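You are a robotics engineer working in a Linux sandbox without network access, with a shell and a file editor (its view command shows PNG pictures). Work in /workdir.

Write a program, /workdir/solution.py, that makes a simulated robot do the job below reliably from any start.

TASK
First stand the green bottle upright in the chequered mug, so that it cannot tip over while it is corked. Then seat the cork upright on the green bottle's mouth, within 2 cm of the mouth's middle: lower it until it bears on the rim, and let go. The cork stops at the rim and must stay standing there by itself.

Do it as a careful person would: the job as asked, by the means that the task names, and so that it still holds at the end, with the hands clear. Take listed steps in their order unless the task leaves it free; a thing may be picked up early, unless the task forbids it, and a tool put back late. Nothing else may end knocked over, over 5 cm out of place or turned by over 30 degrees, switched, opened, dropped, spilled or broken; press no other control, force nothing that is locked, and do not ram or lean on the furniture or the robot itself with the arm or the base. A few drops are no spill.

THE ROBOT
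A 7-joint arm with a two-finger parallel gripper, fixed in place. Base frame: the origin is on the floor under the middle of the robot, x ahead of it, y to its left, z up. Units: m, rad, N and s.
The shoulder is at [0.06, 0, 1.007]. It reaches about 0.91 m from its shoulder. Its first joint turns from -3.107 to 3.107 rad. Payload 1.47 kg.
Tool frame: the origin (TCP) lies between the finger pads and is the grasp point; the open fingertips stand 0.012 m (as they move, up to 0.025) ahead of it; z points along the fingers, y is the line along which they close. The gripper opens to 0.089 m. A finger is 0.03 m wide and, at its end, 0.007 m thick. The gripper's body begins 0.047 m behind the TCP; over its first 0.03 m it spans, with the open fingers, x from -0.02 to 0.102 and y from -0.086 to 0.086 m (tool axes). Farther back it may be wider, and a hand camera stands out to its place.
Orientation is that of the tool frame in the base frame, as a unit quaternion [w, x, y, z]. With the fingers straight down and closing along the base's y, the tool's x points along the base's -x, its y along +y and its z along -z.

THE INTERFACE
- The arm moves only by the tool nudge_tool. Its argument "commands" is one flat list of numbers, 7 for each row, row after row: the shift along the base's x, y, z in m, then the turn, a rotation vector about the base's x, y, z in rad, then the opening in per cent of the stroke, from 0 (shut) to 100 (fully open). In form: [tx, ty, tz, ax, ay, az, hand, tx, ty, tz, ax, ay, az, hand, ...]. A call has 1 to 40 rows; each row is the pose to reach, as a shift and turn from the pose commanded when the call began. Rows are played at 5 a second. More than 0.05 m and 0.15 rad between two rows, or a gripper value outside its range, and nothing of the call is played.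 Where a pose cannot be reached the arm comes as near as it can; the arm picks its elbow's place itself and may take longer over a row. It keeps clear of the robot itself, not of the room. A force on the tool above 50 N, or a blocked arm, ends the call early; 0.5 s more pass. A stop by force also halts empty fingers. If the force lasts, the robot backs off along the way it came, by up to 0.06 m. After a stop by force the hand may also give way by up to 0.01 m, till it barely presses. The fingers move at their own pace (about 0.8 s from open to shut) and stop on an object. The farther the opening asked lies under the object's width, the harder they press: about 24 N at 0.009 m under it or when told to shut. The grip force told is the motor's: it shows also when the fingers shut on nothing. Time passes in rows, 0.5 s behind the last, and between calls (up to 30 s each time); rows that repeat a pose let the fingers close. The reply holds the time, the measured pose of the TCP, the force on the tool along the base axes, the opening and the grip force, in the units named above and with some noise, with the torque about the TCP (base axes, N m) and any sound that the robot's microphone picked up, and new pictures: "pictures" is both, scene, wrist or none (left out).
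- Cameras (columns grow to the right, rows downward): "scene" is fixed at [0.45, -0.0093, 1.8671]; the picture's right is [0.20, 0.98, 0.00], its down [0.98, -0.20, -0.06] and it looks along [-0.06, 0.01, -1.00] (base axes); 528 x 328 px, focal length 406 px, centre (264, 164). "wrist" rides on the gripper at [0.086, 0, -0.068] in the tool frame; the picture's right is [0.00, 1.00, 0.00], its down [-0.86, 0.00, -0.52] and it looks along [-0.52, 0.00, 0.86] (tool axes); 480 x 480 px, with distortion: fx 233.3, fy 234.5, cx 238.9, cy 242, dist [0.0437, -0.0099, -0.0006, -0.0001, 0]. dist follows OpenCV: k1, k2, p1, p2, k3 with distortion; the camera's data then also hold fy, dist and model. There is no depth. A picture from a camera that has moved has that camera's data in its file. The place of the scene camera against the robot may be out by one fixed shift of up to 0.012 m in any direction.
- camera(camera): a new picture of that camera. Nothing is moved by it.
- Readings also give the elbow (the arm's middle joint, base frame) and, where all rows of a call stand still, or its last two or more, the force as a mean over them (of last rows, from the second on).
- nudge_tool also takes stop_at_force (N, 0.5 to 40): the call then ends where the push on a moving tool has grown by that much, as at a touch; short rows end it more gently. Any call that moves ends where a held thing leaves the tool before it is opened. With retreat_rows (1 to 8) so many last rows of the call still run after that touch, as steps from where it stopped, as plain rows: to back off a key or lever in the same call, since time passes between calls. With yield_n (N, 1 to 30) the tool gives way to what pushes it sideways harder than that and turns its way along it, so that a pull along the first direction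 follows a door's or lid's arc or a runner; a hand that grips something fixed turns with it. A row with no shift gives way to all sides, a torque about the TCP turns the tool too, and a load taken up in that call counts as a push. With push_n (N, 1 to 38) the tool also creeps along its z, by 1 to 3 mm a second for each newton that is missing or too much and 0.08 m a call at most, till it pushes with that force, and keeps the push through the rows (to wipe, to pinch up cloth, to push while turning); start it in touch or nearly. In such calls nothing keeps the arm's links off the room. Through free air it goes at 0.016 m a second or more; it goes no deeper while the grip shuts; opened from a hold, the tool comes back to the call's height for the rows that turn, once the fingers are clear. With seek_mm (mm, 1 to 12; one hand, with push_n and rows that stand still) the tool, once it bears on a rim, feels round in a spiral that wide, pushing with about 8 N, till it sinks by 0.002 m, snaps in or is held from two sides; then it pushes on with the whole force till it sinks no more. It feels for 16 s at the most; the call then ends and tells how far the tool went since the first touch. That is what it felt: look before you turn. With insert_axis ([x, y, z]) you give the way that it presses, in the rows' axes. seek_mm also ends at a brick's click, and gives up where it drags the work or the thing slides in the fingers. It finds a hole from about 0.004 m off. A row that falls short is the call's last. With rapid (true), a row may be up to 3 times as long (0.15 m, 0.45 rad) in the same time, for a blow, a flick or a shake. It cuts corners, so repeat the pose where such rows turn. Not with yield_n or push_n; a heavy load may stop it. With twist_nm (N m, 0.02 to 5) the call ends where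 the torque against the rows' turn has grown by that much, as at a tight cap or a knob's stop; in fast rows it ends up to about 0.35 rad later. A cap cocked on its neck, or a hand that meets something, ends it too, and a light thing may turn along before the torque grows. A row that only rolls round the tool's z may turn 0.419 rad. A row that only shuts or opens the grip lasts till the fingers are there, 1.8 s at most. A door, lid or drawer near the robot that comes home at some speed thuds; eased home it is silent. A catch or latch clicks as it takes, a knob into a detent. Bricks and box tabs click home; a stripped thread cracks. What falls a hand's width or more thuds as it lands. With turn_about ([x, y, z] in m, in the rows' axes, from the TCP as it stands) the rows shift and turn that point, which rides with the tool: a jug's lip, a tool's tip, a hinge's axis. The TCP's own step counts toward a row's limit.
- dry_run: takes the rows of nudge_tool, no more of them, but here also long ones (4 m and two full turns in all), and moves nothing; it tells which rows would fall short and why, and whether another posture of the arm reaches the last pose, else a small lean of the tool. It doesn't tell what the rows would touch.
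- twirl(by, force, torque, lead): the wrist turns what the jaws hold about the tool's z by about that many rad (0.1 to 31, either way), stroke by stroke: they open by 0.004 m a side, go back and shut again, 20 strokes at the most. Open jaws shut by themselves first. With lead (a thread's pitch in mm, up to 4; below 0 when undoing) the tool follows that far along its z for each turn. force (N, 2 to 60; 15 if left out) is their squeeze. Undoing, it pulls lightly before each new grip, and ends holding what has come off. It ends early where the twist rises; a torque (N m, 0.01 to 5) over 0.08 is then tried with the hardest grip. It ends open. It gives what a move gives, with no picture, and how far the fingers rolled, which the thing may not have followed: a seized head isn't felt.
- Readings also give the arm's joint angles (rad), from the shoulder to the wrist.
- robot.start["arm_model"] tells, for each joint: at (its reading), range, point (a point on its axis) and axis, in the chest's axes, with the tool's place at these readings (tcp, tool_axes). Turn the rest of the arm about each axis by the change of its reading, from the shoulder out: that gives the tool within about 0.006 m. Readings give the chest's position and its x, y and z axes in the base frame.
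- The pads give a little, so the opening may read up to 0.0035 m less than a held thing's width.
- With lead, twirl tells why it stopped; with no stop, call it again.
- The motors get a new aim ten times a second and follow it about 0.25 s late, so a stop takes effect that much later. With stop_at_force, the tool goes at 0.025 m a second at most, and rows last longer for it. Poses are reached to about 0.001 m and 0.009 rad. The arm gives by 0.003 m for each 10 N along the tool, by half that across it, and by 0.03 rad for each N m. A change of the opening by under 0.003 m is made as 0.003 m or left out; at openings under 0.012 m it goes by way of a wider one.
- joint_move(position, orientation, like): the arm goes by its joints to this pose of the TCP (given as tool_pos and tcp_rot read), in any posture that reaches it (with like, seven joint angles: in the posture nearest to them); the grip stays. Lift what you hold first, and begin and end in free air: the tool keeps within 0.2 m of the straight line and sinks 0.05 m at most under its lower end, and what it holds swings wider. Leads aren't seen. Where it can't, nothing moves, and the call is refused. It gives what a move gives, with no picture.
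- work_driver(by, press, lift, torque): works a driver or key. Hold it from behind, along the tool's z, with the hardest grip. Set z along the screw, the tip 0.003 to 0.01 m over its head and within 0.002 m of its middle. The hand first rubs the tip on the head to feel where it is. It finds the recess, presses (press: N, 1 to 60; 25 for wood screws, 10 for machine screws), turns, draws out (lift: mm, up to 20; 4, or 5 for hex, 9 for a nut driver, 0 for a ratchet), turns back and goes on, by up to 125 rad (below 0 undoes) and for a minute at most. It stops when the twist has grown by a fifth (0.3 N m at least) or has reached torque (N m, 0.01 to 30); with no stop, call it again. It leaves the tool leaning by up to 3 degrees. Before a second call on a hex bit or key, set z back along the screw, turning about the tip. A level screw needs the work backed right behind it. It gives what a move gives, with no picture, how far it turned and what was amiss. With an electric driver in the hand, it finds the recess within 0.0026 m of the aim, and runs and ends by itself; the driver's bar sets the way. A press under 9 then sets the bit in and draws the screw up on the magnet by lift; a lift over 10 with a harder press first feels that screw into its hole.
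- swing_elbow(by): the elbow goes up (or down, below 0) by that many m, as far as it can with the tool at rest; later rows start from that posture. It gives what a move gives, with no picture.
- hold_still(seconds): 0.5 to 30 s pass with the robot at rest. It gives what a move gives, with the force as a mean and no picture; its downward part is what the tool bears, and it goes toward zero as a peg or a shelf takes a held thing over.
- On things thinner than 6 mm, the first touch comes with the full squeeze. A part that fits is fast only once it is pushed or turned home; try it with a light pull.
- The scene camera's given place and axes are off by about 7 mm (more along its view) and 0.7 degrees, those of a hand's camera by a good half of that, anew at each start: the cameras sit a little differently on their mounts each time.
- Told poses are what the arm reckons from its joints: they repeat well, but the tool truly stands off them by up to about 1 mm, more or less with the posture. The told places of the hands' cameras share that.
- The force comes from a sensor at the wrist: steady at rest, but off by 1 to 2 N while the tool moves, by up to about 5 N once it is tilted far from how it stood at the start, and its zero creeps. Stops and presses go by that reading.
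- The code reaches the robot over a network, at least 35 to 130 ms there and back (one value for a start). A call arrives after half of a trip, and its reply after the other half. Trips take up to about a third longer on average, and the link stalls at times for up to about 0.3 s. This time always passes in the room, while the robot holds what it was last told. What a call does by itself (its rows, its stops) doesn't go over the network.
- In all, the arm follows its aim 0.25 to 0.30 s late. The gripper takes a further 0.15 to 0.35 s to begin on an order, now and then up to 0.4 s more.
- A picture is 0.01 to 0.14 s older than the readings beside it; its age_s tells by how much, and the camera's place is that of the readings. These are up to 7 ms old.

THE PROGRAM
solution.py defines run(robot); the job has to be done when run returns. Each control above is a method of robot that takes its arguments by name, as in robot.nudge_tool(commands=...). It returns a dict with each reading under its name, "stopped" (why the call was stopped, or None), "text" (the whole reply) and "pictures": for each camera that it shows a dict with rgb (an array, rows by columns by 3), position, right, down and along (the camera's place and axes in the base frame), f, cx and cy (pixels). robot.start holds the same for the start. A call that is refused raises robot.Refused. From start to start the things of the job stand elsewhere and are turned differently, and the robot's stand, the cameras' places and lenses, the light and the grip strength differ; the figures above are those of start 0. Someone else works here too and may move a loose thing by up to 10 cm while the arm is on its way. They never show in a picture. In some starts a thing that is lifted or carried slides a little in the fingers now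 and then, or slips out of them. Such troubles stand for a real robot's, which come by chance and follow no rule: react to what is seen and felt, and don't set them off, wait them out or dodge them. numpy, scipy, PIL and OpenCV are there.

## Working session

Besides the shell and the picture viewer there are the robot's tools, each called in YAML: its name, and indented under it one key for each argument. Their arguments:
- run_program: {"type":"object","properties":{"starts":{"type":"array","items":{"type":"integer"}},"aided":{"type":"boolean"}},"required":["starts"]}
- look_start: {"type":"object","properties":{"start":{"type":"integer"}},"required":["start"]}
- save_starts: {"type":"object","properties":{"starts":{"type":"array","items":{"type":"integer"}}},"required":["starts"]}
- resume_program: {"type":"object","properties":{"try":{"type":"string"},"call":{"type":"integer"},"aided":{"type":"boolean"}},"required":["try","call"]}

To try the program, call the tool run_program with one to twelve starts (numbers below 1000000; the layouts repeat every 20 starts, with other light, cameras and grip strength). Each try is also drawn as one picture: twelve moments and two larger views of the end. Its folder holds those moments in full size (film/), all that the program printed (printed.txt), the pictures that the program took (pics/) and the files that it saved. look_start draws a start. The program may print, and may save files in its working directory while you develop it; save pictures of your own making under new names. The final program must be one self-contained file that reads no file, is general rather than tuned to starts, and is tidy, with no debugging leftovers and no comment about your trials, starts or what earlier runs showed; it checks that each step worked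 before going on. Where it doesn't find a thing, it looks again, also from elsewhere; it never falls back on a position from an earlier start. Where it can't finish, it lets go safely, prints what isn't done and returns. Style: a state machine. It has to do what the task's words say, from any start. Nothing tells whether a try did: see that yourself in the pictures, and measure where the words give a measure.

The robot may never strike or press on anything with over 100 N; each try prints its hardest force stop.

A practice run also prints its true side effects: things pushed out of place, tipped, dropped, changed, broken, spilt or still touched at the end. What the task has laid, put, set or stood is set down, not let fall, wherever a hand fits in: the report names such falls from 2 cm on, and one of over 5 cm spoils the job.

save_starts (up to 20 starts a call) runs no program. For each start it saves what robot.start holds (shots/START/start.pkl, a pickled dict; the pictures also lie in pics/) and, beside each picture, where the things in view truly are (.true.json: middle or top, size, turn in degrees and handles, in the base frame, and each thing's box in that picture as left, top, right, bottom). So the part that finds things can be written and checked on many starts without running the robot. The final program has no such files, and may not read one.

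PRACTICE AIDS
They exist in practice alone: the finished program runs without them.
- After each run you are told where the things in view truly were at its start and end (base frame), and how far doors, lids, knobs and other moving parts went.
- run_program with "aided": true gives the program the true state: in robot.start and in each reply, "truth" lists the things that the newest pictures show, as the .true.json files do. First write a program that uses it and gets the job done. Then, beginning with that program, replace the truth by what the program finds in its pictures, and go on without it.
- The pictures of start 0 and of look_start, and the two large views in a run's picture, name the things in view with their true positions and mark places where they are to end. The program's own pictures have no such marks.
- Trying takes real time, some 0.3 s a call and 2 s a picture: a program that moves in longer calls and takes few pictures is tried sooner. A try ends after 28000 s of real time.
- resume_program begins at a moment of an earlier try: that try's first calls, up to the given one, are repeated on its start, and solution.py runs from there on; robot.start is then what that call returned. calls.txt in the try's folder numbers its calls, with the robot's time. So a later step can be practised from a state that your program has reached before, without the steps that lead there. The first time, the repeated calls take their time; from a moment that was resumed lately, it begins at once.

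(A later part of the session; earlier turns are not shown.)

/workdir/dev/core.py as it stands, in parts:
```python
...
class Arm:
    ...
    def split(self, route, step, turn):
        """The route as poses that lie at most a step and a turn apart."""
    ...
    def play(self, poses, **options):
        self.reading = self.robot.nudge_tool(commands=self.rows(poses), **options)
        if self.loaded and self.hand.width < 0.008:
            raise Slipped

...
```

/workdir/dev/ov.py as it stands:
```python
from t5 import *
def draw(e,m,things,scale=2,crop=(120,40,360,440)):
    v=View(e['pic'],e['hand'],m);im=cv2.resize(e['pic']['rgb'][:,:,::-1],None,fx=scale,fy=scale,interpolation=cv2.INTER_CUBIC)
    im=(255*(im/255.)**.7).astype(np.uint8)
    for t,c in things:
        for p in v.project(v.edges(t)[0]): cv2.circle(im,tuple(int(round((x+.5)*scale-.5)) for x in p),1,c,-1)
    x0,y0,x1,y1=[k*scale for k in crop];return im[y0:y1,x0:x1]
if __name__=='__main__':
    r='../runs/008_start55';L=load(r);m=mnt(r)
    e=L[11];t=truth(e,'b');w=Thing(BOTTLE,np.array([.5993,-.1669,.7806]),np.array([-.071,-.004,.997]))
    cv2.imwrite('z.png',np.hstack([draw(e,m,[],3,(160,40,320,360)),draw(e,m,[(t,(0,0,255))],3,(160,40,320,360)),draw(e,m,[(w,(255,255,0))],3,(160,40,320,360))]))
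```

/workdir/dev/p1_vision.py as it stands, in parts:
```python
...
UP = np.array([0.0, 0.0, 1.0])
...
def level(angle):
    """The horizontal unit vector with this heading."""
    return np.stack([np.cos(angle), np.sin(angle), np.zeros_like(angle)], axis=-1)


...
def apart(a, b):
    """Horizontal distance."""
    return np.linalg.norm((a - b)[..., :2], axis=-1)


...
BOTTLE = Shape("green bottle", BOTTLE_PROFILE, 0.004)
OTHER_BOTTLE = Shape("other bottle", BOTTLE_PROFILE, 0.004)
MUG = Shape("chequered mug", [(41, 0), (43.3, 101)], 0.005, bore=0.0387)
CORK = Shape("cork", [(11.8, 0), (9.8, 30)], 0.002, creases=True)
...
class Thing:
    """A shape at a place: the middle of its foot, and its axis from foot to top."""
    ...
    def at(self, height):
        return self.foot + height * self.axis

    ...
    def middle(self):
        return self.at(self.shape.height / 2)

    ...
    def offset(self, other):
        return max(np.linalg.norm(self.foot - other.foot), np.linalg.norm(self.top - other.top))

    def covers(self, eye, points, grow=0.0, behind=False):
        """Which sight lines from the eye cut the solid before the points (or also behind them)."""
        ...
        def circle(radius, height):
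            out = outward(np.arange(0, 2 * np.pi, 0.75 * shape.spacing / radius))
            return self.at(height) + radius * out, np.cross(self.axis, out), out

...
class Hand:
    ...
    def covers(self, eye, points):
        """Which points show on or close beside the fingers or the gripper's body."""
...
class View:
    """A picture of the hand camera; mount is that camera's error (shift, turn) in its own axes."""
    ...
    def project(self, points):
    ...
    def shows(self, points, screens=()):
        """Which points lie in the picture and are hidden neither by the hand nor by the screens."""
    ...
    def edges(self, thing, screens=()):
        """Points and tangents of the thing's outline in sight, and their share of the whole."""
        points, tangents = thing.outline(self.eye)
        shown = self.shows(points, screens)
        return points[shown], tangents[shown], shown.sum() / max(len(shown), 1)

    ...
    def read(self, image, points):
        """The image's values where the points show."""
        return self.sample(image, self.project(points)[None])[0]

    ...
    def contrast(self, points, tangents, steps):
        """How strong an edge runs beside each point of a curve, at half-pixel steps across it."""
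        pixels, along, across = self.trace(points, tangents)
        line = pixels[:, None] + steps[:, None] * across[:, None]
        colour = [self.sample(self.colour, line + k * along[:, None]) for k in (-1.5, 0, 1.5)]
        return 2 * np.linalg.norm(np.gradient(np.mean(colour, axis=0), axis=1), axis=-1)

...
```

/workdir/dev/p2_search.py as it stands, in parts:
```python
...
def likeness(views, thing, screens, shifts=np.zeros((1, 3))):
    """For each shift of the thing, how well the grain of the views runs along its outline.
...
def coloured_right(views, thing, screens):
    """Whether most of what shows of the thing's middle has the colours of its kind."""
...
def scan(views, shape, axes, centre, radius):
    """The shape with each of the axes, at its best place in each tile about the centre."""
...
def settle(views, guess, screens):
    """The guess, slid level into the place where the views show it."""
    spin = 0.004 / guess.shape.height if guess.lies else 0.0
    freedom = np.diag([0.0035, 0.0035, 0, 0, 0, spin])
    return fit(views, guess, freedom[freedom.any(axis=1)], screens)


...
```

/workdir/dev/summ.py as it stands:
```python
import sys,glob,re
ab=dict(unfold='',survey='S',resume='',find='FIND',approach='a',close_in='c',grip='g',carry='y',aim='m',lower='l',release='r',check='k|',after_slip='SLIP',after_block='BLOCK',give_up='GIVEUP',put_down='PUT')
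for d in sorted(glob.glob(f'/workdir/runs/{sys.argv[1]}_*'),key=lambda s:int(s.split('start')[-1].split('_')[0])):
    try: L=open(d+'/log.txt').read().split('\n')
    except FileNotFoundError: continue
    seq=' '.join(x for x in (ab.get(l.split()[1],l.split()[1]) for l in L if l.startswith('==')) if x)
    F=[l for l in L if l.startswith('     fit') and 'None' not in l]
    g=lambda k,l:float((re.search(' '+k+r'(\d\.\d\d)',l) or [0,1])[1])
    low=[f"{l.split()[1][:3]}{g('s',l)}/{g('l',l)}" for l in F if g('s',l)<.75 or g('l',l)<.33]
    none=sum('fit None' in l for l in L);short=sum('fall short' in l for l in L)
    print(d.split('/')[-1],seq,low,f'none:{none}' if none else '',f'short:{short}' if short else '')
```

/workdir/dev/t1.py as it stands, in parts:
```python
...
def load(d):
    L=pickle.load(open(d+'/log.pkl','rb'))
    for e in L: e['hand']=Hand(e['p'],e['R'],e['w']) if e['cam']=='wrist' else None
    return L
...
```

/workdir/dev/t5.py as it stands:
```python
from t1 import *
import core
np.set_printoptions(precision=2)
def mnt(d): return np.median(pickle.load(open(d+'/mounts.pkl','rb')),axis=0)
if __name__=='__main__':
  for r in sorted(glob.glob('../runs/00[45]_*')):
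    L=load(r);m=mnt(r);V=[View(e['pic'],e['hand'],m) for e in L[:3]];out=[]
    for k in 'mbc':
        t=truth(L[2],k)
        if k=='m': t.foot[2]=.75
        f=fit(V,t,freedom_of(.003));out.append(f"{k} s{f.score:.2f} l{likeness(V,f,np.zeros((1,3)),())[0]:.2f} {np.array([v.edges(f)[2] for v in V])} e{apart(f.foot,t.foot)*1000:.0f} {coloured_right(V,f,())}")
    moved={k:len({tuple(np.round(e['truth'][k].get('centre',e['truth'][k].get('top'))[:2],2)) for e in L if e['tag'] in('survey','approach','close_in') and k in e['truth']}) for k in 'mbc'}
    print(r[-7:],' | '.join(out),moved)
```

run_program:
  starts: [141,148,153,156,52,160,164,169,171,179]
  aided: true

```text
start 141: the program ran to its end; ended at 177 s after 102 calls; force stops 0; side effects: none; picture: runs/015_start141/film.png
truly, at the start (base frame, m): deposit bottle middle [0.802, -0.232, 0.862], turned -111.0 degrees; table mug top [0.58, 0.01, 0.758], turned -75.0 degrees; bottle cork middle [0.5, 0.3, 0.765], turned -90.0 degrees
truly, at the end (base frame, m): deposit bottle middle [0.584, 0.011, 0.87], turned -91.0 degrees; bottle cork middle [0.584, 0.011, 0.998], turned 20.0 degrees; chequered mug middle [0.585, -0.008, 0.802], turned -75.0 degrees; place mat middle [0.546, 0.023, 0.751], turned -90.0 degrees
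The cork has slipped out of the fingers.
The cork has slipped out of the fingers.
The green bottle stands in the mug and the cork stands on its mouth.

start 148: the program ran to its end; ended at 283 s after 151 calls; force stops 0; side effects: none; picture: runs/015_start148/film.png
truly, at the start (base frame, m): deposit bottle middle [0.462, -0.331, 0.862], turned -137.0 degrees; table mug top [0.58, 0.06, 0.758], turned -75.0 degrees; bottle cork middle [0.5, 0.35, 0.765], turned -90.0 degrees
truly, at the end (base frame, m): deposit bottle middle [0.578, 0.058, 0.87], turned -92.0 degrees; bottle cork middle [0.577, 0.056, 0.998], turned -114.0 degrees; chequered mug middle [0.585, 0.042, 0.802], turned -75.0 degrees; place mat middle [0.546, 0.073, 0.751], turned -90.0 degrees
The cork has slipped out of the fingers.
The cork has slipped out of the fingers.
The green bottle stands in the mug and the cork stands on its mouth.

start 153: the program ran to its end; ended at 777 s after 300 calls; force stops 0; side effects: none; picture: runs/015_start153/film.png
truly, at the start (base frame, m): deposit bottle middle [0.543, -0.352, 0.862], turned 62.0 degrees; table mug top [0.63, 0.06, 0.758], turned -75.0 degrees; bottle cork middle [0.55, 0.35, 0.765], turned -90.0 degrees
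truly, at the end (base frame, m): deposit bottle middle [0.63, 0.059, 0.87], turned 104.0 degrees; bottle cork middle [0.629, 0.059, 0.998], turned 60.0 degrees; chequered mug middle [0.635, 0.042, 0.802], turned -75.0 degrees; place mat middle [0.596, 0.073, 0.751], turned -90.0 degrees
The cork has slipped out of the fingers.
The cork has slipped out of the fingers.
The green bottle stands in the mug and the cork stands on its mouth.

start 156: the program ran to its end; ended at 216 s after 145 calls; force stops 0; side effects: none; picture: runs/015_start156/film.png
truly, at the start (base frame, m): deposit bottle middle [0.726, -0.268, 0.862], turned -129.0 degrees; table mug top [0.58, 0.01, 0.758], turned -75.0 degrees; bottle cork middle [0.5, 0.3, 0.765], turned -90.0 degrees
truly, at the end (base frame, m): deposit bottle middle [0.578, 0.006, 0.87], turned -106.0 degrees; bottle cork middle [0.578, 0.003, 0.998], turned -59.0 degrees; chequered mug middle [0.585, -0.008, 0.802], turned -75.0 degrees; place mat middle [0.546, 0.023, 0.751], turned -90.0 degrees
The cork has slipped out of the fingers.
The cork has slipped out of the fingers.
The cork has slipped out of the fingers.
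The green bottle stands in the mug and the cork stands on its mouth.

start 52: the program ran to its end; ended at 172 s after 106 calls; force stops 0; side effects: none; picture: runs/015_start52/film.png
truly, at the start (base frame, m): deposit bottle middle [0.794, -0.12, 0.862], turned -149.0 degrees; table mug top [0.58, 0.11, 0.758], turned -75.0 degrees; bottle cork middle [0.5, 0.4, 0.765], turned -90.0 degrees
truly, at the end (base frame, m): deposit bottle middle [0.582, 0.111, 0.87], turned -132.0 degrees; bottle cork middle [0.582, 0.112, 0.998], turned -54.0 degrees; chequered mug middle [0.585, 0.092, 0.802], turned -75.0 degrees; place mat middle [0.546, 0.123, 0.751], turned -90.0 degrees
The cork has slipped out of the fingers.
The cork has slipped out of the fingers.
The green bottle stands in the mug and the cork stands on its mouth.

start 160: the program ran to its end; ended at 216 s after 129 calls; force stops 0; side effects: none; picture: runs/015_start160/film.png
truly, at the start (base frame, m): deposit bottle middle [0.5, -0.268, 0.862], turned 175.0 degrees; table mug top [0.63, 0.11, 0.758], turned -75.0 degrees; bottle cork middle [0.55, 0.4, 0.765], turned -90.0 degrees
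truly, at the end (base frame, m): deposit bottle middle [0.629, 0.109, 0.87], turned -150.0 degrees; bottle cork middle [0.627, 0.108, 0.998], turned -94.0 degrees; chequered mug middle [0.635, 0.092, 0.802], turned -75.0 degrees; place mat middle [0.596, 0.123, 0.751], turned -90.0 degrees
The green bottle has slipped out of the fingers.
The cork has slipped out of the fingers.
The cork has slipped out of the fingers.
The green bottle stands in the mug and the cork stands on its mouth.

start 164: the program ran to its end; ended at 170 s after 111 calls; force stops 0; side effects: none; picture: runs/015_start164/film.png
truly, at the start (base frame, m): deposit bottle middle [0.749, -0.338, 0.862], turned -69.0 degrees; table mug top [0.58, 0.06, 0.758], turned -75.0 degrees; bottle cork middle [0.5, 0.35, 0.765], turned -90.0 degrees; chequered mug middle [0.585, 0.042, 0.802], turned -75.0 degrees; place mat middle [0.546, 0.074, 0.751], turned -90.0 degrees
truly, at the end (base frame, m): deposit bottle middle [0.584, 0.061, 0.87], turned -34.0 degrees; bottle cork middle [0.584, 0.063, 0.998], turned -117.0 degrees; chequered mug middle [0.585, 0.042, 0.802], turned -75.0 degrees; place mat middle [0.546, 0.074, 0.751], turned -90.0 degrees
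The cork has slipped out of the fingers.
The cork has slipped out of the fingers.
The green bottle stands in the mug and the cork stands on its mouth.

start 169: the program ran to its end; ended at 209 s after 122 calls; force stops 0; side effects: none; picture: runs/015_start169/film.png
truly, at the start (base frame, m): deposit bottle middle [0.38, -0.305, 0.862], turned -126.0 degrees; table mug top [0.53, 0.01, 0.758], turned -75.0 degrees; bottle cork middle [0.45, 0.3, 0.765], turned -90.0 degrees
truly, at the end (base frame, m): deposit bottle middle [0.528, 0.009, 0.87], turned -89.0 degrees; bottle cork middle [0.53, 0.01, 0.998], turned 3.0 degrees; chequered mug middle [0.535, -0.008, 0.802], turned -75.0 degrees; place mat middle [0.496, 0.023, 0.751], turned -90.0 degrees
The green bottle has slipped out of the fingers.
The cork has slipped out of the fingers.
The cork has slipped out of the fingers.
The green bottle stands in the mug and the cork stands on its mouth.

start 171: the program ran to its end; ended at 165 s after 101 calls; force stops 0; side effects: none; picture: runs/015_start171/film.png
truly, at the start (base frame, m): deposit bottle middle [0.54, -0.242, 0.862], turned 112.0 degrees; table mug top [0.58, 0.11, 0.758], turned -75.0 degrees; bottle cork middle [0.5, 0.4, 0.765], turned -90.0 degrees
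truly, at the end (base frame, m): deposit bottle middle [0.579, 0.11, 0.87], turned 156.0 degrees; bottle cork middle [0.579, 0.111, 0.998], turned -84.0 degrees; chequered mug middle [0.585, 0.092, 0.802], turned -75.0 degrees; place mat middle [0.546, 0.123, 0.751], turned -90.0 degrees
The cork has slipped out of the fingers.
The green bottle stands in the mug and the cork stands on its mouth.

start 179: the program ran to its end; ended at 213 s after 121 calls; force stops 0; side effects: none; picture: runs/015_start179/film.png
truly, at the start (base frame, m): deposit bottle middle [0.575, -0.324, 0.862], turned 99.0 degrees; table mug top [0.63, 0.06, 0.758], turned -75.0 degrees; bottle cork middle [0.55, 0.35, 0.765], turned -90.0 degrees
truly, at the end (base frame, m): deposit bottle middle [0.628, 0.061, 0.87], turned 135.0 degrees; bottle cork middle [0.628, 0.061, 0.998], turned -2.0 degrees; chequered mug middle [0.635, 0.042, 0.802], turned -75.0 degrees; place mat middle [0.596, 0.073, 0.751], turned -90.0 degrees
The cork has slipped out of the fingers.
The cork has slipped out of the fingers.
The green bottle stands in the mug and the cork stands on its mouth.
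```

```bash
cd /workdir; python3 dev/summ.py 015 | cut -c1-400
```

```text
015_start52 S a c g l r a c g y m l r k| a c g DROP SLIP FIND a c g DROP SLIP FIND a c g y m l r k| ['cor0.66/1.0', 'cor0.6/1.0', 'cor0.53/1.0', 'bot0.74/0.69']  
015_start141 S a c g y m l r k| a c g DROP SLIP FIND a c g DROP SLIP FIND a c g y m l r k| ['cor0.66/1.0']  
015_start148 S a c g y m l r k| a c g DROP SLIP FIND a c g DROP SLIP FIND a c a c a a a a a FIND a c g y m l r k| ['cor0.71/1.0', 'cor0.78/0.32', 'cor0.68/1.0', 'cor0.75/0.32', 'cor0.62/1.0', 'cor0.74/0.28', 'cor0.74/1.0', 'cor0.84/0.3', 'cor0.64/1.0'] none:1 
015_start153 S a c g y m l r k| a c g DROP SLIP FIND a c g DROP SLIP FIND a a a a a a FIND a a a a a a a a a c FIND a FIND a a a a a a a a BLOCK FIND a a c g y m l r k| ['cor0.73/0.26', 'cor0.57/1.0', 'cor0.65/0.3', 'cor0.65/1.0', 'cor0.66/1.0', 'cor0.74/1.0', 'cor0.75/0.27', 'cor0.69/1.0', 'cor0.77/0.26', 'cor0.72/1.0', 'cor0.69/1.0', 'cor0.7/1.0', 'cor0.74/1.0', 'cor0.74/0.4', 'cor0.62/1.0', 'co
015_start156 S a c g y m l r k| a c g DROP SLIP FIND a c g DROP SLIP FIND a c g y m FIND SLIP FIND FIND FIND a c g y m l r k| ['cor0.69/1.0', 'cor0.57/1.0'] none:1 
015_start160 S a c g y SLIP FIND a c g l r a c g y m l r k| a c g DROP SLIP FIND a c g DROP SLIP FIND a c g y m l r k| ['cor0.73/1.0', 'cor0.66/1.0', 'cor0.68/1.0', 'cor0.57/1.0', 'cor0.84/0.31']  
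015_start164 S a c g l r a c g y m l r k| a c g DROP SLIP FIND a a a c g DROP SLIP FIND a c g y m l r k| ['cor0.69/1.0', 'cor0.72/1.0', 'cor0.57/1.0', 'cor0.63/1.0']  
015_start169 S a c g y SLIP FIND a c g y m l r k| a c g DROP SLIP FIND a c g DROP SLIP FIND a c g y m l r k| ['cor0.68/1.0', 'cor0.74/1.0', 'cor0.66/1.0']  
015_start171 S a c g y m l r k| a c g DROP SLIP FIND a c g DROP BLOCK y m l r k| a c g y m l r k| ['cor0.72/1.0']  
015_start179 S a c g y m l r k| a c g DROP SLIP FIND a c g DROP SLIP FIND a c g y m l r a c g y m l r k| ['cor0.6/1.0', 'cor0.74/1.0']  
```

```bash
cd /workdir; f(){ awk '/== DROP/{c++} c>=2' runs/015_start$1/log.txt | grep -v "dry every\|== resume\|search \|fit cork.*s.\... d" | sed -e 's/F\[[^]]*\] q\[[^]]*\]//' -e 's/b\[[^]]*\]. m\[[^]]*\]//' -e 's/nudge_tool//' | cut -c1-150; }; echo 148; f 148 | grep -v "^  #[0-9]*  t\|joint_move" | sed -n 1,45p; echo 153; f 153 | grep -v "^  #[0-9]*  t.*w0.08... *$\|joint_move" | sed -n 1,120p
```

```text
148
== DROP cork
  #68 hold_still t127.1 [0.5424, 0.3108, 0.8525] w0.0602   
== after_slip cork
== find cork
  #73 shot 20  c[0.545, 0.345, 0.761]94
  #76 shot 21  c[0.545, 0.345, 0.761]94
  #79 shot 22  c[0.545, 0.345, 0.761]94
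     fit cork [0.367  0.3511 0.7618] ax[-0.994  0.092 -0.067] s0.78 l0.32 d [-210.1  292.4 -221.2]
== approach cork
  #84 shot 23  c[0.545, 0.345, 0.761]94
     fit cork [0.3725 0.3584 0.7618] ax[-0.997  0.04  -0.067] s0.83 l0.42 d [5.5 7.3 0. ]
== close_in cork
  #86 shot 24  c[0.545, 0.345, 0.761]94
     fit cork [0.3451 0.3972 0.7618] ax[ 0.997 -0.04  -0.067] s0.75 l0.32 d [-27.4  38.8   0. ]
== approach cork
  #90 shot 25  c[0.545, 0.345, 0.761]94
     fit cork [0.3731 0.3993 0.7618] ax[-0.998  0.011 -0.067] s0.84 l0.42 d [2.1 2.  0. ]
== close_in cork
  #92 shot 26  c[0.545, 0.345, 0.761]94
     fit cork [0.3664 0.3662 0.7618] ax[-0.784 -0.617 -0.067] s0.74 l0.28 d [ -6.8 -33.2   0. ]
== approach cork
  #98 shot 27  c[0.545, 0.345, 0.761]94
     fit cork [0.337  0.4228 0.75  ] ax[0. 0. 1.] s0.75 l0.43 d [ -9.   72.5 -11.8]
== approach cork
  #103 shot 28  c[0.545, 0.345, 0.761]94
     fit cork [0.3259 0.4276 0.7618] ax[ 0.997 -0.036 -0.067] s0.79 l0.38 d [-11.1   4.8  11.8]
== approach cork
  #108 shot 29  c[0.545, 0.345, 0.761]94
     fit cork [0.3584 0.4292 0.7618] ax[ 0.068  0.995 -0.067] s0.90 l0.38 d [1.8 5.  0. ]
== approach cork
  #113 shot 30  c[0.545, 0.345, 0.761]94
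     fit cork [0.3685 0.4099 0.7618] ax[-0.998 -0.003 -0.067] s0.85 l0.52 d [ 10.1 -19.3   0. ]
== approach cork
  #118 shot 31  c[0.545, 0.345, 0.761]94
     fit None cork
== find cork
  #123 shot 32  c[0.545, 0.345, 0.761]94
  #126 shot 33  c[0.545, 0.345, 0.761]94
  #129 shot 34  c[0.545, 0.345, 0.761]94
     fit cork [0.5433 0.3574 0.7618] ax[-0.072 -0.995 -0.067] s0.84 l0.30 d [ -33.8  298.7 -221.2]
== approach cork
  #132 shot 35  c[0.545, 0.345, 0.761]94
     fit cork [0.5427 0.3304 0.7618] ax[ 0.091  0.994 -0.067] s0.99 l0.71 d [1.6 1.9 0. ]
== close_in cork
  #134 shot 36  c[0.545, 0.345, 0.761]94
153
== DROP cork
  #63  t108.8 [0.5806, 0.2331, 1.0344] w0.0226   
  #64  t111.3 [0.6057, 0.2499, 0.8353] w0.0226   
  #65  t113.2 [0.6057, 0.2499, 0.8353] w0.0597   
  #66 hold_still t115.7 [0.6057, 0.2499, 0.8353] w0.0597   
== after_slip cork
  #67  t120.1 [0.4611, 0.3353, 1.101] w0.0597   
== find cork
  #71 shot 20  c[0.615, 0.24, 0.763]94
  #74 shot 21  c[0.615, 0.24, 0.763]94
  #77 shot 22  c[0.615, 0.24, 0.763]94
     fit None cork
     fit None cork
  #80 shot 23  c[0.615, 0.24, 0.763]94
     fit None cork
     fit None cork
  #83 shot 24  c[0.615, 0.24, 0.763]94
     fit None cork
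     fit None cork
  #86 shot 25  c[0.615, 0.24, 0.763]94
     fit cork [0.4168 0.2427 0.7618] ax[-0.997  0.029 -0.067] s0.73 l0.26 d [-213.9  182.7 -221.2]
== approach cork
  #91 shot 26  c[0.615, 0.24, 0.763]94
     fit cork [0.3917 0.2584 0.7618] ax[ 0.998 -0.009 -0.067] s0.65 l0.30 d [-25.2  15.8   0. ]
== approach cork
  #96 shot 27  c[0.615, 0.24, 0.763]94
     fit cork [0.3815 0.129  0.7618] ax[ 0.996 -0.058 -0.067] s0.87 l0.44 d [ -10.2 -129.4    0. ]
== approach cork
  #99 shot 28  c[0.615, 0.24, 0.763]94
     fit cork [0.41   0.1861 0.7618] ax[-0.997 -0.045 -0.067] s0.85 l0.33 d [28.5 57.1  0. ]
== approach cork
  #102 shot 29  c[0.615, 0.24, 0.763]94
     fit cork [0.3733 0.0555 0.7618] ax[ 0.996 -0.053 -0.067] s0.84 l0.43 d [  -6.3 -129.4    0. ]
== approach cork
  #105 shot 30  c[0.615, 0.24, 0.763]94
     fit cork [ 0.3977 -0.03    0.7618] ax[-0.988  0.14  -0.067] s0.75 l0.27 d [ 24.4 -85.5   0. ]
== approach cork
  #108 shot 31  c[0.615, 0.24, 0.763]94
     fit None cork
== find cork
  #113 shot 32  c[0.615, 0.24, 0.763]94
  #116 shot 33  c[0.615, 0.24, 0.763]94
  #119 shot 34  c[0.615, 0.24, 0.763]94
     fit None cork
     fit None cork
  #122 shot 35  c[0.615, 0.24, 0.763]94
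     fit None cork
     fit None cork
  #125 shot 36  c[0.615, 0.24, 0.763]94
     fit None cork
     fit None cork
  #128 shot 37  c[0.615, 0.24, 0.763]94
     fit cork [0.4059 0.2197 0.7618] ax[ 0.049 -0.997 -0.067] s0.77 l0.26 d [-224.8  159.7 -221.2]
== approach cork
  #133 shot 38  c[0.615, 0.24, 0.763]94
     fit cork [0.4204 0.3297 0.7618] ax[-0.98   0.186 -0.067] s0.81 l0.50 d [ 14.4 110.    0. ]
== approach cork
  #137 shot 39  c[0.615, 0.24, 0.763]94
     fit cork [0.3658 0.3026 0.7618] ax[-0.852  0.519 -0.067] s0.83 l0.36 d [-26.2 -33.    0. ]
== approach cork
  #142 shot 40  c[0.615, 0.24, 0.763]94
     fit cork [0.3852 0.3942 0.75  ] ax[0. 0. 1.] s0.86 l0.37 d [ 19.4  91.6 -11.8]
== approach cork
  #146 shot 41  c[0.615, 0.24, 0.763]94
     fit cork [0.3271 0.3402 0.7618] ax[ 0.998  0.023 -0.067] s0.86 l0.42 d [-58.1 -54.   11.8]
== approach cork
  #151 shot 42  c[0.615, 0.24, 0.763]94
     fit cork [0.3799 0.4242 0.75  ] ax[0. 0. 1.] s0.74 l0.40 d [ 22.8  83.3 -11.8]
== approach cork
  #156 shot 43  c[0.615, 0.24, 0.763]94
     fit cork [0.3577 0.3529 0.7618] ax[ 0.998 -0.022 -0.067] s0.76 l0.40 d [-22.3 -71.2  11.8]
== approach cork
  #161 shot 44  c[0.615, 0.24, 0.763]94
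     fit cork [0.3868 0.4043 0.7618] ax[ 0.996 -0.06  -0.067] s0.85 l0.35 d [-1.7 51.6  0. ]
== approach cork
  #166 shot 45  c[0.615, 0.24, 0.763]94
     fit cork [0.371  0.4575 0.7618] ax[ 0.997 -0.047 -0.067] s0.68 l0.33 d [-15.8  53.2   0. ]
== approach cork
  #171 shot 46  c[0.615, 0.24, 0.763]94
     fit cork [0.4202 0.4524 0.7618] ax[-0.998 -0.018 -0.067] s0.85 l0.39 d [18.  -4.9  0. ]
== close_in cork
  #173 shot 47  c[0.615, 0.24, 0.763]94
     fit None cork
== find cork
  #179 shot 48  c[0.615, 0.24, 0.763]94
  #182 shot 49  c[0.615, 0.24, 0.763]94
  #185 shot 50  c[0.615, 0.24, 0.763]94
     fit None cork
     fit None cork
  #188 shot 51  c[0.615, 0.24, 0.763]94
     fit None cork
     fit None cork
  #191 shot 52  c[0.615, 0.24, 0.763]94
     fit None cork
     fit None cork
  #194 shot 53  c[0.615, 0.24, 0.763]94
     fit None cork
     fit None cork
  #197 shot 54  c[0.615, 0.24, 0.763]94
     fit None cork
     fit cork [ 0.8523 -0.2593  0.7618] ax[ 0.939 -0.336 -0.067] s0.87 l0.26 d [ 1.5 -2.3  0. ]
== approach cork
  #202 shot 55  c[0.615, 0.24, 0.763]94
     fit None cork
== find cork
  #207 shot 56  c[0.615, 0.24, 0.763]94
  #210 shot 57  c[0.615, 0.24, 0.763]94
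  #213 shot 58  c[0.615, 0.24, 0.763]94
     fit None cork
     fit cork [ 0.4089 -0.0286  0.75  ] ax[0. 0. 1.] s0.64 l0.27 d [  24.8 -712.6  -11.8]
== approach cork
  #216 shot 59  c[0.615, 0.24, 0.763]94
     fit cork [0.3867 0.052  0.7618] ax[-0.966 -0.251 -0.067] s0.74 l0.31 d [-22.2  80.6  11.8]
== approach cork
  #219 shot 60  c[0.615, 0.24, 0.763]94
     fit cork [0.3907 0.1522 0.7618] ax[-0.998  0.011 -0.067] s0.94 l0.51 d [ 32.4 107.1   0. ]
== approach cork
  #224 shot 61  c[0.615, 0.24, 0.763]94
     fit cork [0.3874 0.2568 0.7618] ax[ 0.997 -0.035 -0.067] s0.89 l0.46 d [ -3.3 104.6   0. ]
== approach cork
```

```bash
cd /workdir; f(){ awk '/== DROP/{c++} c>=2' runs/015_start$1/log.txt | grep -v "dry every\|== resume\|search " | sed -e 's/F\[[^]]*\] q\[[^]]*\]//' -e 's/nudge_tool//' | cut -c1-170; }; echo 156; f 156 | sed -n 28,75p; echo 171; f 171 | sed -n 1,45p
```

```text
156
  #77  t121.2 [0.5374, 0.2424, 0.7809] w0.0224   
  #78  t122.6 [0.5371, 0.2428, 0.811] w0.0224   
  #79 shot 25 b[0.578, 0.006, 0.87]0 m[0.58, 0.01, 0.758] c[0.528, 0.233, 0.791]93
     fit cork [ 0.0191 -0.0005  0.0283] ax[-0.963  0.024 -0.268] s1.00 inhand d [-0.6 -0.5  0.7]
== carry cork
  #81  t128.6 [0.5338, 0.0553, 1.0998] w0.0212   
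  #82  t130.9 [0.5605, -0.0032, 1.0489] w0.0212   
  #83 shot 26 b[0.578, 0.006, 0.87]0 m[0.58, 0.01, 0.758] c[0.581, 0.008, 1.036]3
     fit cork [ 0.0591 -0.0011  0.0293] ax[-0.982  0.015 -0.187] s0.81 inhand d [40.  -0.6  1. ]
     fit bottle [0.5806 0.0067 0.758 ] ax[0. 0. 1.] s1.00 l0.74 d [ 0.6 -0.2  0. ]
== aim cork
  #84  t132.2 [0.5644, -0.0007, 1.0614] w0.0212   
  #85 shot 27 b[0.578, 0.006, 0.87]0 m[0.58, 0.01, 0.758] c[0.586, 0.011, 1.051]7
     fit cork [ 0.1043 -0.0014  0.0305] ax[-0.994  0.01  -0.108] s1.00 inhand d [45.2 -0.3  1.2]
     fit None green bottle
== find cork
  #87  t136.0 [0.5297, 0.1593, 1.1499] w0.02   
  #88 shot 28 b[0.578, 0.006, 0.87]0 m[0.58, 0.01, 0.758] c[0.537, 0.168, 1.124]40
     fit cork [ 0.1043 -0.0014  0.0305] ax[-0.994  0.01  -0.108] s1.00 inhand d [0. 0. 0.]
  #90  t138.1 [0.4232, 0.0072, 1.1493] w0.0  stopped in row 8: the held thing left the tool; the commanded pose is  
== after_slip cork
  #91  t141.1 [0.3345, 0.1308, 1.1005] w0.0   
  #92  t143.4 [0.3345, 0.1307, 1.1004] w0.0888   
== find cork
  #94  t145.6 [0.5304, 0.1597, 1.0995] w0.0888   
  #95 shot 29 b[0.578, 0.006, 0.87]0 m[0.58, 0.01, 0.758] c[0.38, 0.044, 0.761]94
  #97  t147.8 [0.4223, 0.0071, 1.1001] w0.0888   
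  #98 shot 30 b[0.578, 0.006, 0.87]0 m[0.58, 0.01, 0.758] c[0.38, 0.044, 0.761]94
  #100  t150.1 [0.536, -0.1405, 1.0997] w0.0888   
  #101 shot 31 b[0.578, 0.006, 0.87]0 m[0.58, 0.01, 0.758] c[0.38, 0.044, 0.761]94
     fit ed mug [0.5822 0.0097 0.75  ] ax[0. 0. 1.] s0.84 l0.62 d [ 2.2 -0.6  0. ]
== find cork
  #103  t154.0 [0.5278, 0.1598, 1.1001] w0.0888   
  #104 shot 32 b[0.578, 0.006, 0.87]0 m[0.58, 0.01, 0.758] c[0.38, 0.044, 0.761]94
  #106  t156.2 [0.4218, 0.0067, 1.0998] w0.0888   
  #107 shot 33 b[0.578, 0.006, 0.87]0 m[0.58, 0.01, 0.758] c[0.38, 0.044, 0.761]94
  #109  t158.4 [0.5343, -0.1406, 1.1006] w0.0888   
  #110 shot 34 b[0.578, 0.006, 0.87]0 m[0.58, 0.01, 0.758] c[0.38, 0.044, 0.761]94
     fit bottle [0.5799 0.0073 0.758 ] ax[0. 0. 1.] s1.00 l0.84 d [-2.3 -2.4  0. ]
== find cork
  #112  t161.8 [0.3338, 0.1313, 1.1001] w0.0888   
  #113 shot 35 b[0.578, 0.006, 0.87]0 m[0.58, 0.01, 0.758] c[0.38, 0.044, 0.761]94
  #115  t164.0 [0.214, -0.0114, 1.0996] w0.0888   
  #116 shot 36 b[0.578, 0.006, 0.87]0 m[0.58, 0.01, 0.758] c[0.38, 0.044, 0.761]94
  #118  t166.3 [0.314, -0.1685, 1.0999] w0.0888   
  #119 shot 37 b[0.578, 0.006, 0.87]0 m[0.58, 0.01, 0.758] c[0.38, 0.044, 0.761]94
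     fit cork [0.394  0.0519 0.7618] ax[-0.847 -0.527 -0.067] s0.94 l0.45 d [-185.9   44.6 -221.2]
     fit cork [0.3698 0.036  0.7618] ax[ 0.828  0.557 -0.067] s0.91 d [ 1.3 -0.   0. ]
171
== DROP cork
  #65  t115.6 [0.55, 0.3075, 1.0637] w0.0224   
  #66  t120.5 [0.5753, 0.3179, 0.8823] w0.0217  stopped in row 22: the arm was blocked; the commanded pose is now the  
== after_block cork
  #67  t122.9 [0.5754, 0.3183, 0.9226] w0.0217   
== carry cork
  #69  t127.9 [0.5627, 0.0973, 1.0498] w0.0206   
  #70 shot 20 b[0.579, 0.11, 0.87]0 m[0.58, 0.11, 0.758] c[0.581, 0.112, 1.034]2
     fit cork [0.0205 0.0003 0.034 ] ax[-0.945  0.002 -0.328] s0.97 inhand d [-0.4  0.9  7.4]
     fit bottle [0.5785 0.1108 0.758 ] ax[0. 0. 1.] s0.93 l0.39 d [ 0.3 -0.2  0. ]
== aim cork
  #71  t129.5 [0.5595, 0.0958, 1.0289] w0.0199   
  #72 shot 21 b[0.579, 0.11, 0.87]0 m[0.58, 0.11, 0.758] c[0.578, 0.111, 1.011]3
     fit cork [ 0.0211 -0.0008  0.0351] ax[-0.951  0.011 -0.31 ] s1.00 inhand d [ 0.6 -1.1  1. ]
     fit bottle [0.5811 0.1127 0.758 ] ax[0. 0. 1.] s0.87 l0.56 d [2.5 1.9 0. ]
== lower cork
  #73  t132.1 [0.5598, 0.0959, 1.0167] w0.0199  stopped in row 9: the force on the tool changed by as much as was aske 
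  #74 shot 22 b[0.579, 0.11, 0.87]0 m[0.58, 0.11, 0.758] c[0.578, 0.111, 0.998]3
     fit cork [ 0.0208 -0.0005  0.0354] ax[-0.948  0.011 -0.317] s1.00 inhand d [-0.3  0.3  0.3]
     fit bottle [0.5847 0.116  0.758 ] ax[0. 0. 1.] s0.90 l0.52 d [3.6 3.3 0. ]
== release cork
  #75  t134.1 [0.5598, 0.0959, 1.0167] w0.0549   
  #76  t135.8 [0.5132, 0.0558, 1.0377] w0.0549   
  #77  t137.6 [0.5133, 0.0559, 1.0377] w0.0889   
== check cork
  #78 shot 23 b[0.579, 0.11, 0.87]0 m[0.58, 0.11, 0.758] c[0.578, 0.111, 0.998]0
  #79  t141.8 [0.4284, 0.0817, 1.0995] w0.0889   
  #80 shot 24 b[0.579, 0.11, 0.87]0 m[0.58, 0.11, 0.758] c[0.578, 0.111, 0.998]0
     fit cork [0.5768 0.1109 0.983 ] ax[0. 0. 1.] s0.99 l0.56 d [-3.7 -1.9  0. ]
== approach cork
  #82  t143.9 [0.5644, 0.0999, 1.0636] w0.0889   
  #83 shot 25 b[0.579, 0.11, 0.87]0 m[0.58, 0.11, 0.758] c[0.578, 0.111, 0.998]0
     fit cork [0.5782 0.1115 0.983 ] ax[0. 0. 1.] s0.98 l0.69 d [1.4 0.6 0. ]
== close_in cork
  #84  t147.2 [0.5776, 0.1122, 1.0185] w0.0889   
  #85 shot 26 b[0.579, 0.11, 0.87]0 m[0.58, 0.11, 0.758] c[0.578, 0.111, 0.998]0
     fit cork [0.5788 0.111  0.983 ] ax[0. 0. 1.] s1.00 l0.66 d [ 0.6 -0.4  0. ]
== grip cork
  #86  t150.3 [0.5776, 0.1119, 1.0187] w0.0224   
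  #87  t151.7 [0.578, 0.1119, 1.0481] w0.0224   
  #88 shot 27 b[0.579, 0.11, 0.87]0 m[0.58, 0.11, 0.758] c[0.578, 0.111, 1.028]0
     fit cork [0.0119 0.     0.0333] ax[-0.355  0.    -0.935] s1.00 inhand d [ 0.   0.  -0.4]
== carry cork
  #90  t152.9 [0.5844, 0.1149, 1.0583] w0.0224   
  #91 shot 28 b[0.579, 0.11, 0.87]0 m[0.58, 0.11, 0.758] c[0.584, 0.115, 1.038]1
```

```bash
cd /workdir/dev; cat > t23.py <<'E'
from ov import *
ims=[]
for s,idx in ((153,(20,21,22,26,27,38)),(148,(20,21,22,23,25,30))):
    r=f'../runs/015_start{s}';L=load(r);m=mnt(r)
    for i in idx:
        e=L[i];v=View(e['pic'],e['hand'],m);im=e['pic']['rgb'][:,:,::-1].copy()
        c=v.project(np.array(e['truth']['c']['centre'])).astype(int);cv2.circle(im,tuple(map(int,c)),24,(0,255,0),1)
        if e['tag']=='approach':
            t=Thing(CORK,*L[i+1]['things']['cork']) if 'cork' in L[i+1]['things'] else None
            if t:
                for p in v.project(v.edges(t)[0]): cv2.circle(im,tuple(int(x) for x in p),1,(255,0,0),-1)
        ims.append(cv2.resize(im,(360,360),interpolation=cv2.INTER_AREA))
cv2.imwrite('z.png',np.vstack([np.hstack(ims[i:i+4]) for i in range(0,12,4)]))
E
python3 t23.py
```

```text
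(no output)
```

View /workdir/dev/z.png

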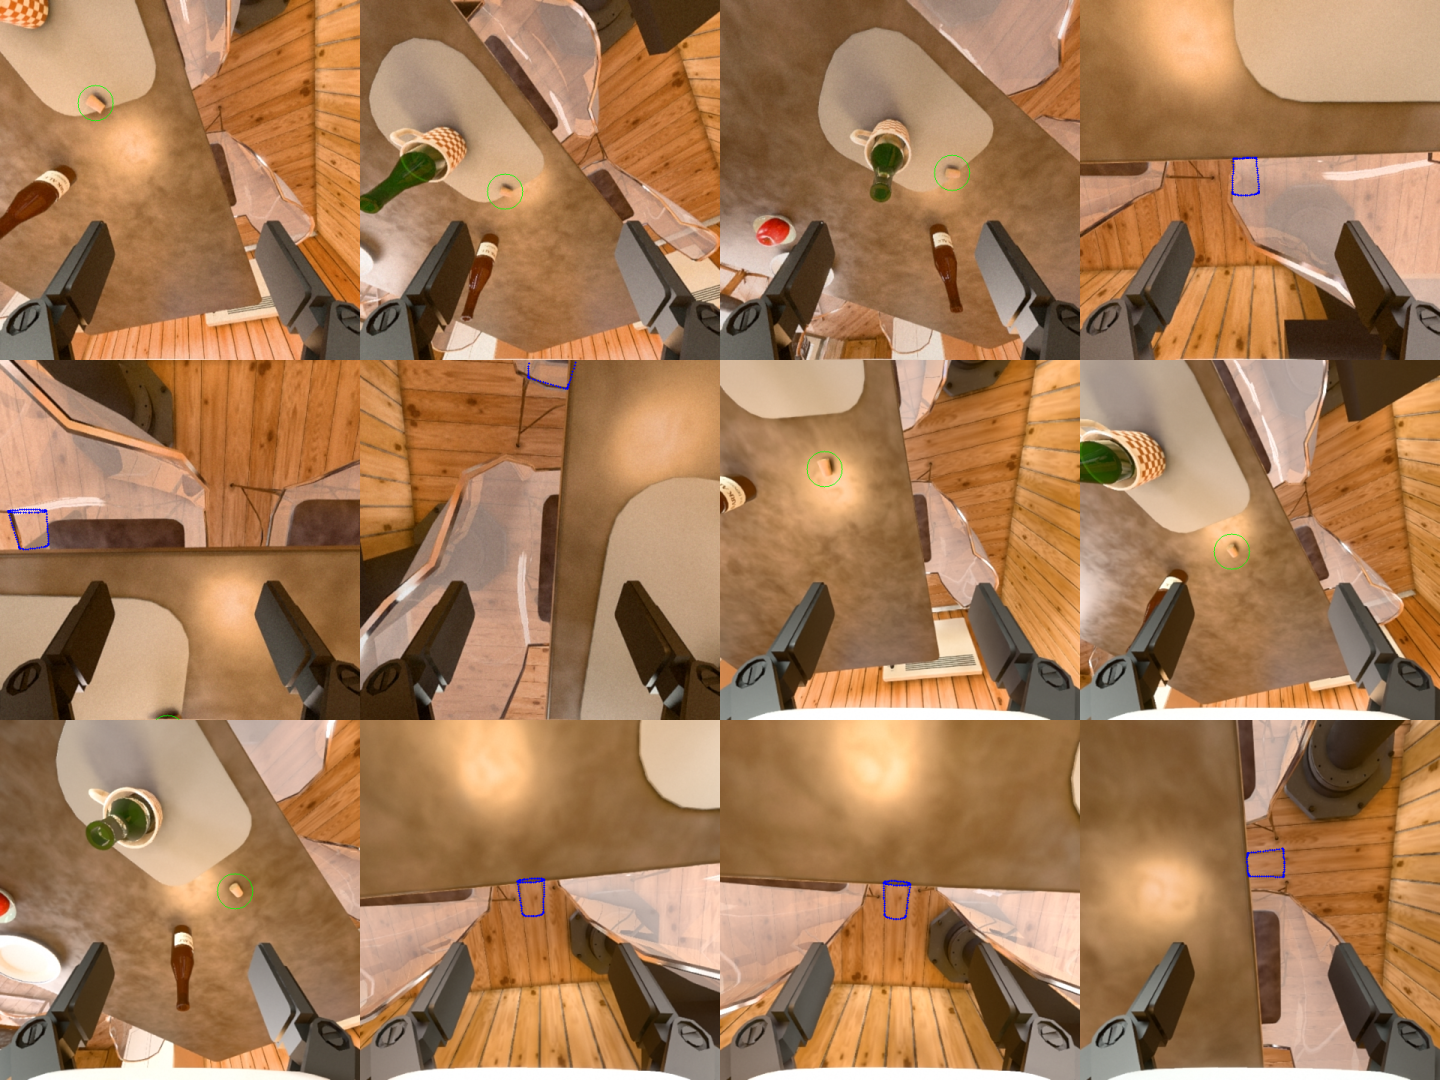

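```bash
cd /workdir/dev; cat > t24.py <<'E'
# candidates (true and false) for the cork in 3-view and 1-view searches
from t5 import *
import multiprocessing as mp
cv2.setNumThreads(1)
def sets():
    out=[]
    for r in sorted(glob.glob('../runs/00[5-9]_*')+glob.glob('../runs/01[2-5]_*')):
        try: L=pickle.load(open(r+'/log.pkl','rb'))
        except Exception: continue
        seen=set();n1=0
        for i,e in enumerate(L):
            c=e['truth'].get('c')
            if not c or c['centre'][2]>.769 or e['w']<.08: continue
            key=tuple(np.round(c['centre'],2))
            if e['tag']=='find' and i>=2 and L[i-1]['tag']==L[i-2]['tag']=='find' and L[i-2]['truth'].get('c',{}).get('centre')==c['centre'] and 'green bottle' in e['things']:
                if key not in seen: seen.add(key);out.append((r,[i-2,i-1,i]))
            if e['tag'] in('approach','close_in') and 'cork' in e['things'] and 'green bottle' in e['things'] and e['things']['green bottle'][0][2]>.755:
                f,a=e['things']['cork'];k=(e['tag'],tuple(np.round(f,2)))
                if k not in seen and (c['tilt']>5 or r[8:11] in('012',)): seen.add(k);out.append((r,[i]))
    return out
def work(a):
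    r,idx=a;L=load(r);m=mnt(r);V=[View(L[i]['pic'],L[i]['hand'],m) for i in idx];e=L[idx[-1]]
    S={s.name:s for s in (MUG,BOTTLE,OTHER_BOTTLE)};sc=[Thing(S[k],*v) for k,v in e['things'].items() if k in S]
    c=np.array(e['truth']['c']['centre'])
    centre,rad=(c+[-.03,0,0],.25) if len(idx)==3 else (e['things']['cork'][0],.13)
    G=list(scan(V,CORK,[UP],centre,rad))+list(scan(V,CORK,level(np.linspace(0,2*np.pi,13,endpoint=False)),centre,rad))
    G=sorted(G,key=lambda g:-g.score);rank=[k for k,g in enumerate(G) if apart(g.middle,c)<.012][:1]
    T=[g for g in G if apart(g.middle,c)<.012][:4];F=[]
    for g in G:
        if apart(g.middle,c)>.04 and len(F)<10 and coloured_right(V,g,sc) and all(g.offset(f)>.01 for f in F): F.append(g)
    C=[(g,settle(V,g,sc)) for g in T+F]
    return dict(r=r,idx=idx,c=c,tilt=e['truth']['c']['tilt'],rank=rank,shots=[(L[i]['pic'],L[i]['hand']) for i in idx],m=m,sc=sc,C=C)
if __name__=='__main__':
    A=sets();print(len(A),sum(len(a[1])==3 for a in A),flush=True)
    with mp.Pool(2) as p: R=p.map(work,A,1)
    pickle.dump(R,open('cands.pkl','wb'))
E
time OMP_NUM_THREADS=1 timeout 570 python3 t24.py
```

```text
203 49
real	2m41.721s
user	5m15.850s
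sys	0m3.688s
```

```bash
cd /workdir/dev; cat > t25.py <<'E'
from t5 import *
R=pickle.load(open('cands.pkl','rb'))
SH={s.name:s for s in (MUG,BOTTLE,OTHER_BOTTLE,CORK)}
def ring(rad): return rad*level(np.linspace(0,2*np.pi,36,endpoint=False))
def feats(V,t,sc):
    f={};f['like']=likeness(V,t,sc)[0];f['score']=t.score;f['col']=float(coloured_right(V,t,sc))
    busy=[];inner=[];dc=[];sat=[];rg=[];st=[]
    for v in V:
        if v.edges(t,sc)[2]<.3: continue
        mag=np.linalg.norm(v.grain,axis=-1)
        P=t.middle+np.vstack([ring(r) for r in (.026,.032,.038)]);P=P[v.shows(P,list(sc)+[t])&~t.covers(v.eye,P,.003,True)]
        if len(P)<5: continue
        busy.append(v.read(mag,P).mean())
        Q=t.at(np.linspace(.009,.021,5)[:,None]);Q=np.vstack([Q+d for d in np.vstack([np.eye(3),-np.eye(3)])*.003])
        inner.append(v.read(mag,Q).mean());ci=v.read(v.colour,Q).mean(0);co=np.median(v.read(v.colour,P),axis=0)
        dc.append(np.linalg.norm(ci-co));sat.append(ci[0]-ci[2]);rg.append(ci[0]-ci[1])
        p,tg,_=v.edges(t,sc);s=v.contrast(p,tg,np.linspace(-3,3,13));st.append((s[:,6]/(s.max(1)+.02)).mean())
    if not busy: return None
    f.update(busy=np.mean(busy),bmax=np.max(busy),inner=np.mean(inner),dc=np.mean(dc),sat=np.mean(sat),rg=np.mean(rg),snug=np.mean(st),nv=len(busy))
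    return f
rows=[]
for k,r in enumerate(R):
    V=[View(p,h,r['m']) for p,h in r['shots']]
    for t in r['sc']: t.shape=SH[t.shape.name]
    for g,t in r['C']:
        t.shape=CORK;f=feats(V,t,r['sc'])
        if f: rows.append(dict(f,k=k,true=apart(t.middle,r['c'])<.012,n=len(V),scan=g.score,x=t.middle[0]))
pickle.dump(rows,open('rows.pkl','wb'))
E
python3 t25.py; cat > t26.py <<'E'
import pickle,numpy as np
np.set_printoptions(precision=2,suppress=True,linewidth=200)
rows=pickle.load(open('rows.pkl','rb'))
for n in (3,1):
    best={}
    for r in rows:
        if r['n']==n and r['true'] and (r['k'] not in best or r['like']>best[r['k']]['like']): best[r['k']]=r
    T=list(best.values());F=[r for r in rows if r['n']==n and not r['true'] and r['score']>.6 and r['like']>.15 and r['col']]
    print('views',n,len(T),len(F))
    for key in 'scan like score col busy bmax inner dc sat rg snug x'.split():
        print(f'{key:6}',np.percentile([r[key] for r in T],[0,5,25,50,75,95,100]),np.percentile([r[key] for r in F],[0,5,25,50,75,95,100]))
E
python3 t26.py
```

```text
views 3 49 105
scan   [0.14 0.24 0.35 0.38 0.47 0.53 0.55] [0.15 0.16 0.18 0.2  0.22 0.25 0.26]
like   [0.14 0.29 0.37 0.43 0.48 0.54 0.57] [0.15 0.16 0.17 0.2  0.23 0.28 0.33]
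score  [0.71 0.78 0.89 0.92 0.95 0.98 0.99] [0.6  0.62 0.66 0.7  0.74 0.82 0.85]
col    [1. 1. 1. 1. 1. 1. 1.] [1. 1. 1. 1. 1. 1. 1.]
busy   [0.43 0.53 0.57 0.6  0.63 0.66 0.68] [0.48 0.51 0.63 0.66 0.68 0.7  0.75]
bmax   [0.48 0.58 0.63 0.65 0.68 0.71 0.75] [0.49 0.53 0.66 0.69 0.71 0.75 0.79]
inner  [0.54 0.56 0.67 0.75 0.82 0.86 0.9 ] [0.4  0.47 0.54 0.6  0.67 0.74 0.84]
dc     [0.15 0.17 0.29 0.44 0.54 0.75 0.91] [0.06 0.1  0.24 0.32 0.38 0.52 0.59]
sat    [0.46 0.48 0.56 0.61 0.69 0.86 1.03] [0.36 0.46 0.56 0.65 0.76 0.86 1.01]
rg     [0.19 0.21 0.26 0.31 0.33 0.38 0.42] [0.23 0.24 0.3  0.32 0.35 0.39 0.45]
snug   [0.54 0.58 0.7  0.76 0.78 0.85 0.89] [0.41 0.43 0.46 0.49 0.51 0.56 0.66]
x      [0.38 0.45 0.53 0.55 0.61 0.68 0.73] [0.32 0.35 0.36 0.36 0.36 0.82 0.91]
views 1 93 466
scan   [0.18 0.23 0.35 0.46 0.59 0.69 0.72] [0.15 0.22 0.26 0.29 0.32 0.39 0.48]
like   [0.21 0.32 0.55 0.62 0.68 0.72 0.76] [0.15 0.17 0.23 0.28 0.33 0.41 0.53]
score  [0.44 0.75 0.91 0.98 1.   1.   1.  ] [0.6  0.63 0.69 0.75 0.81 0.89 0.95]
col    [1. 1. 1. 1. 1. 1. 1.] [1. 1. 1. 1. 1. 1. 1.]
busy   [0.29 0.35 0.4  0.43 0.46 0.52 0.6 ] [0.22 0.44 0.55 0.61 0.65 0.71 0.79]
bmax   [0.29 0.35 0.4  0.43 0.46 0.52 0.6 ] [0.22 0.44 0.55 0.61 0.65 0.71 0.79]
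inner  [0.15 0.27 0.39 0.5  0.61 0.79 0.84] [0.19 0.39 0.55 0.64 0.71 0.81 0.93]
dc     [0.05 0.14 0.33 0.5  0.8  1.19 1.31] [0.01 0.05 0.15 0.3  0.62 0.91 1.51]
sat    [0.37 0.46 0.6  0.69 0.77 0.99 1.11] [0.24 0.35 0.5  0.65 0.91 1.06 1.24]
rg     [0.12 0.19 0.26 0.3  0.35 0.4  0.44] [0.11 0.2  0.27 0.34 0.41 0.45 0.49]
snug   [0.4  0.47 0.65 0.8  0.85 0.88 0.9 ] [0.39 0.45 0.5  0.54 0.57 0.65 0.74]
x      [0.38 0.5  0.53 0.55 0.59 0.64 0.7 ] [0.28 0.32 0.35 0.37 0.4  0.41 0.62]
```

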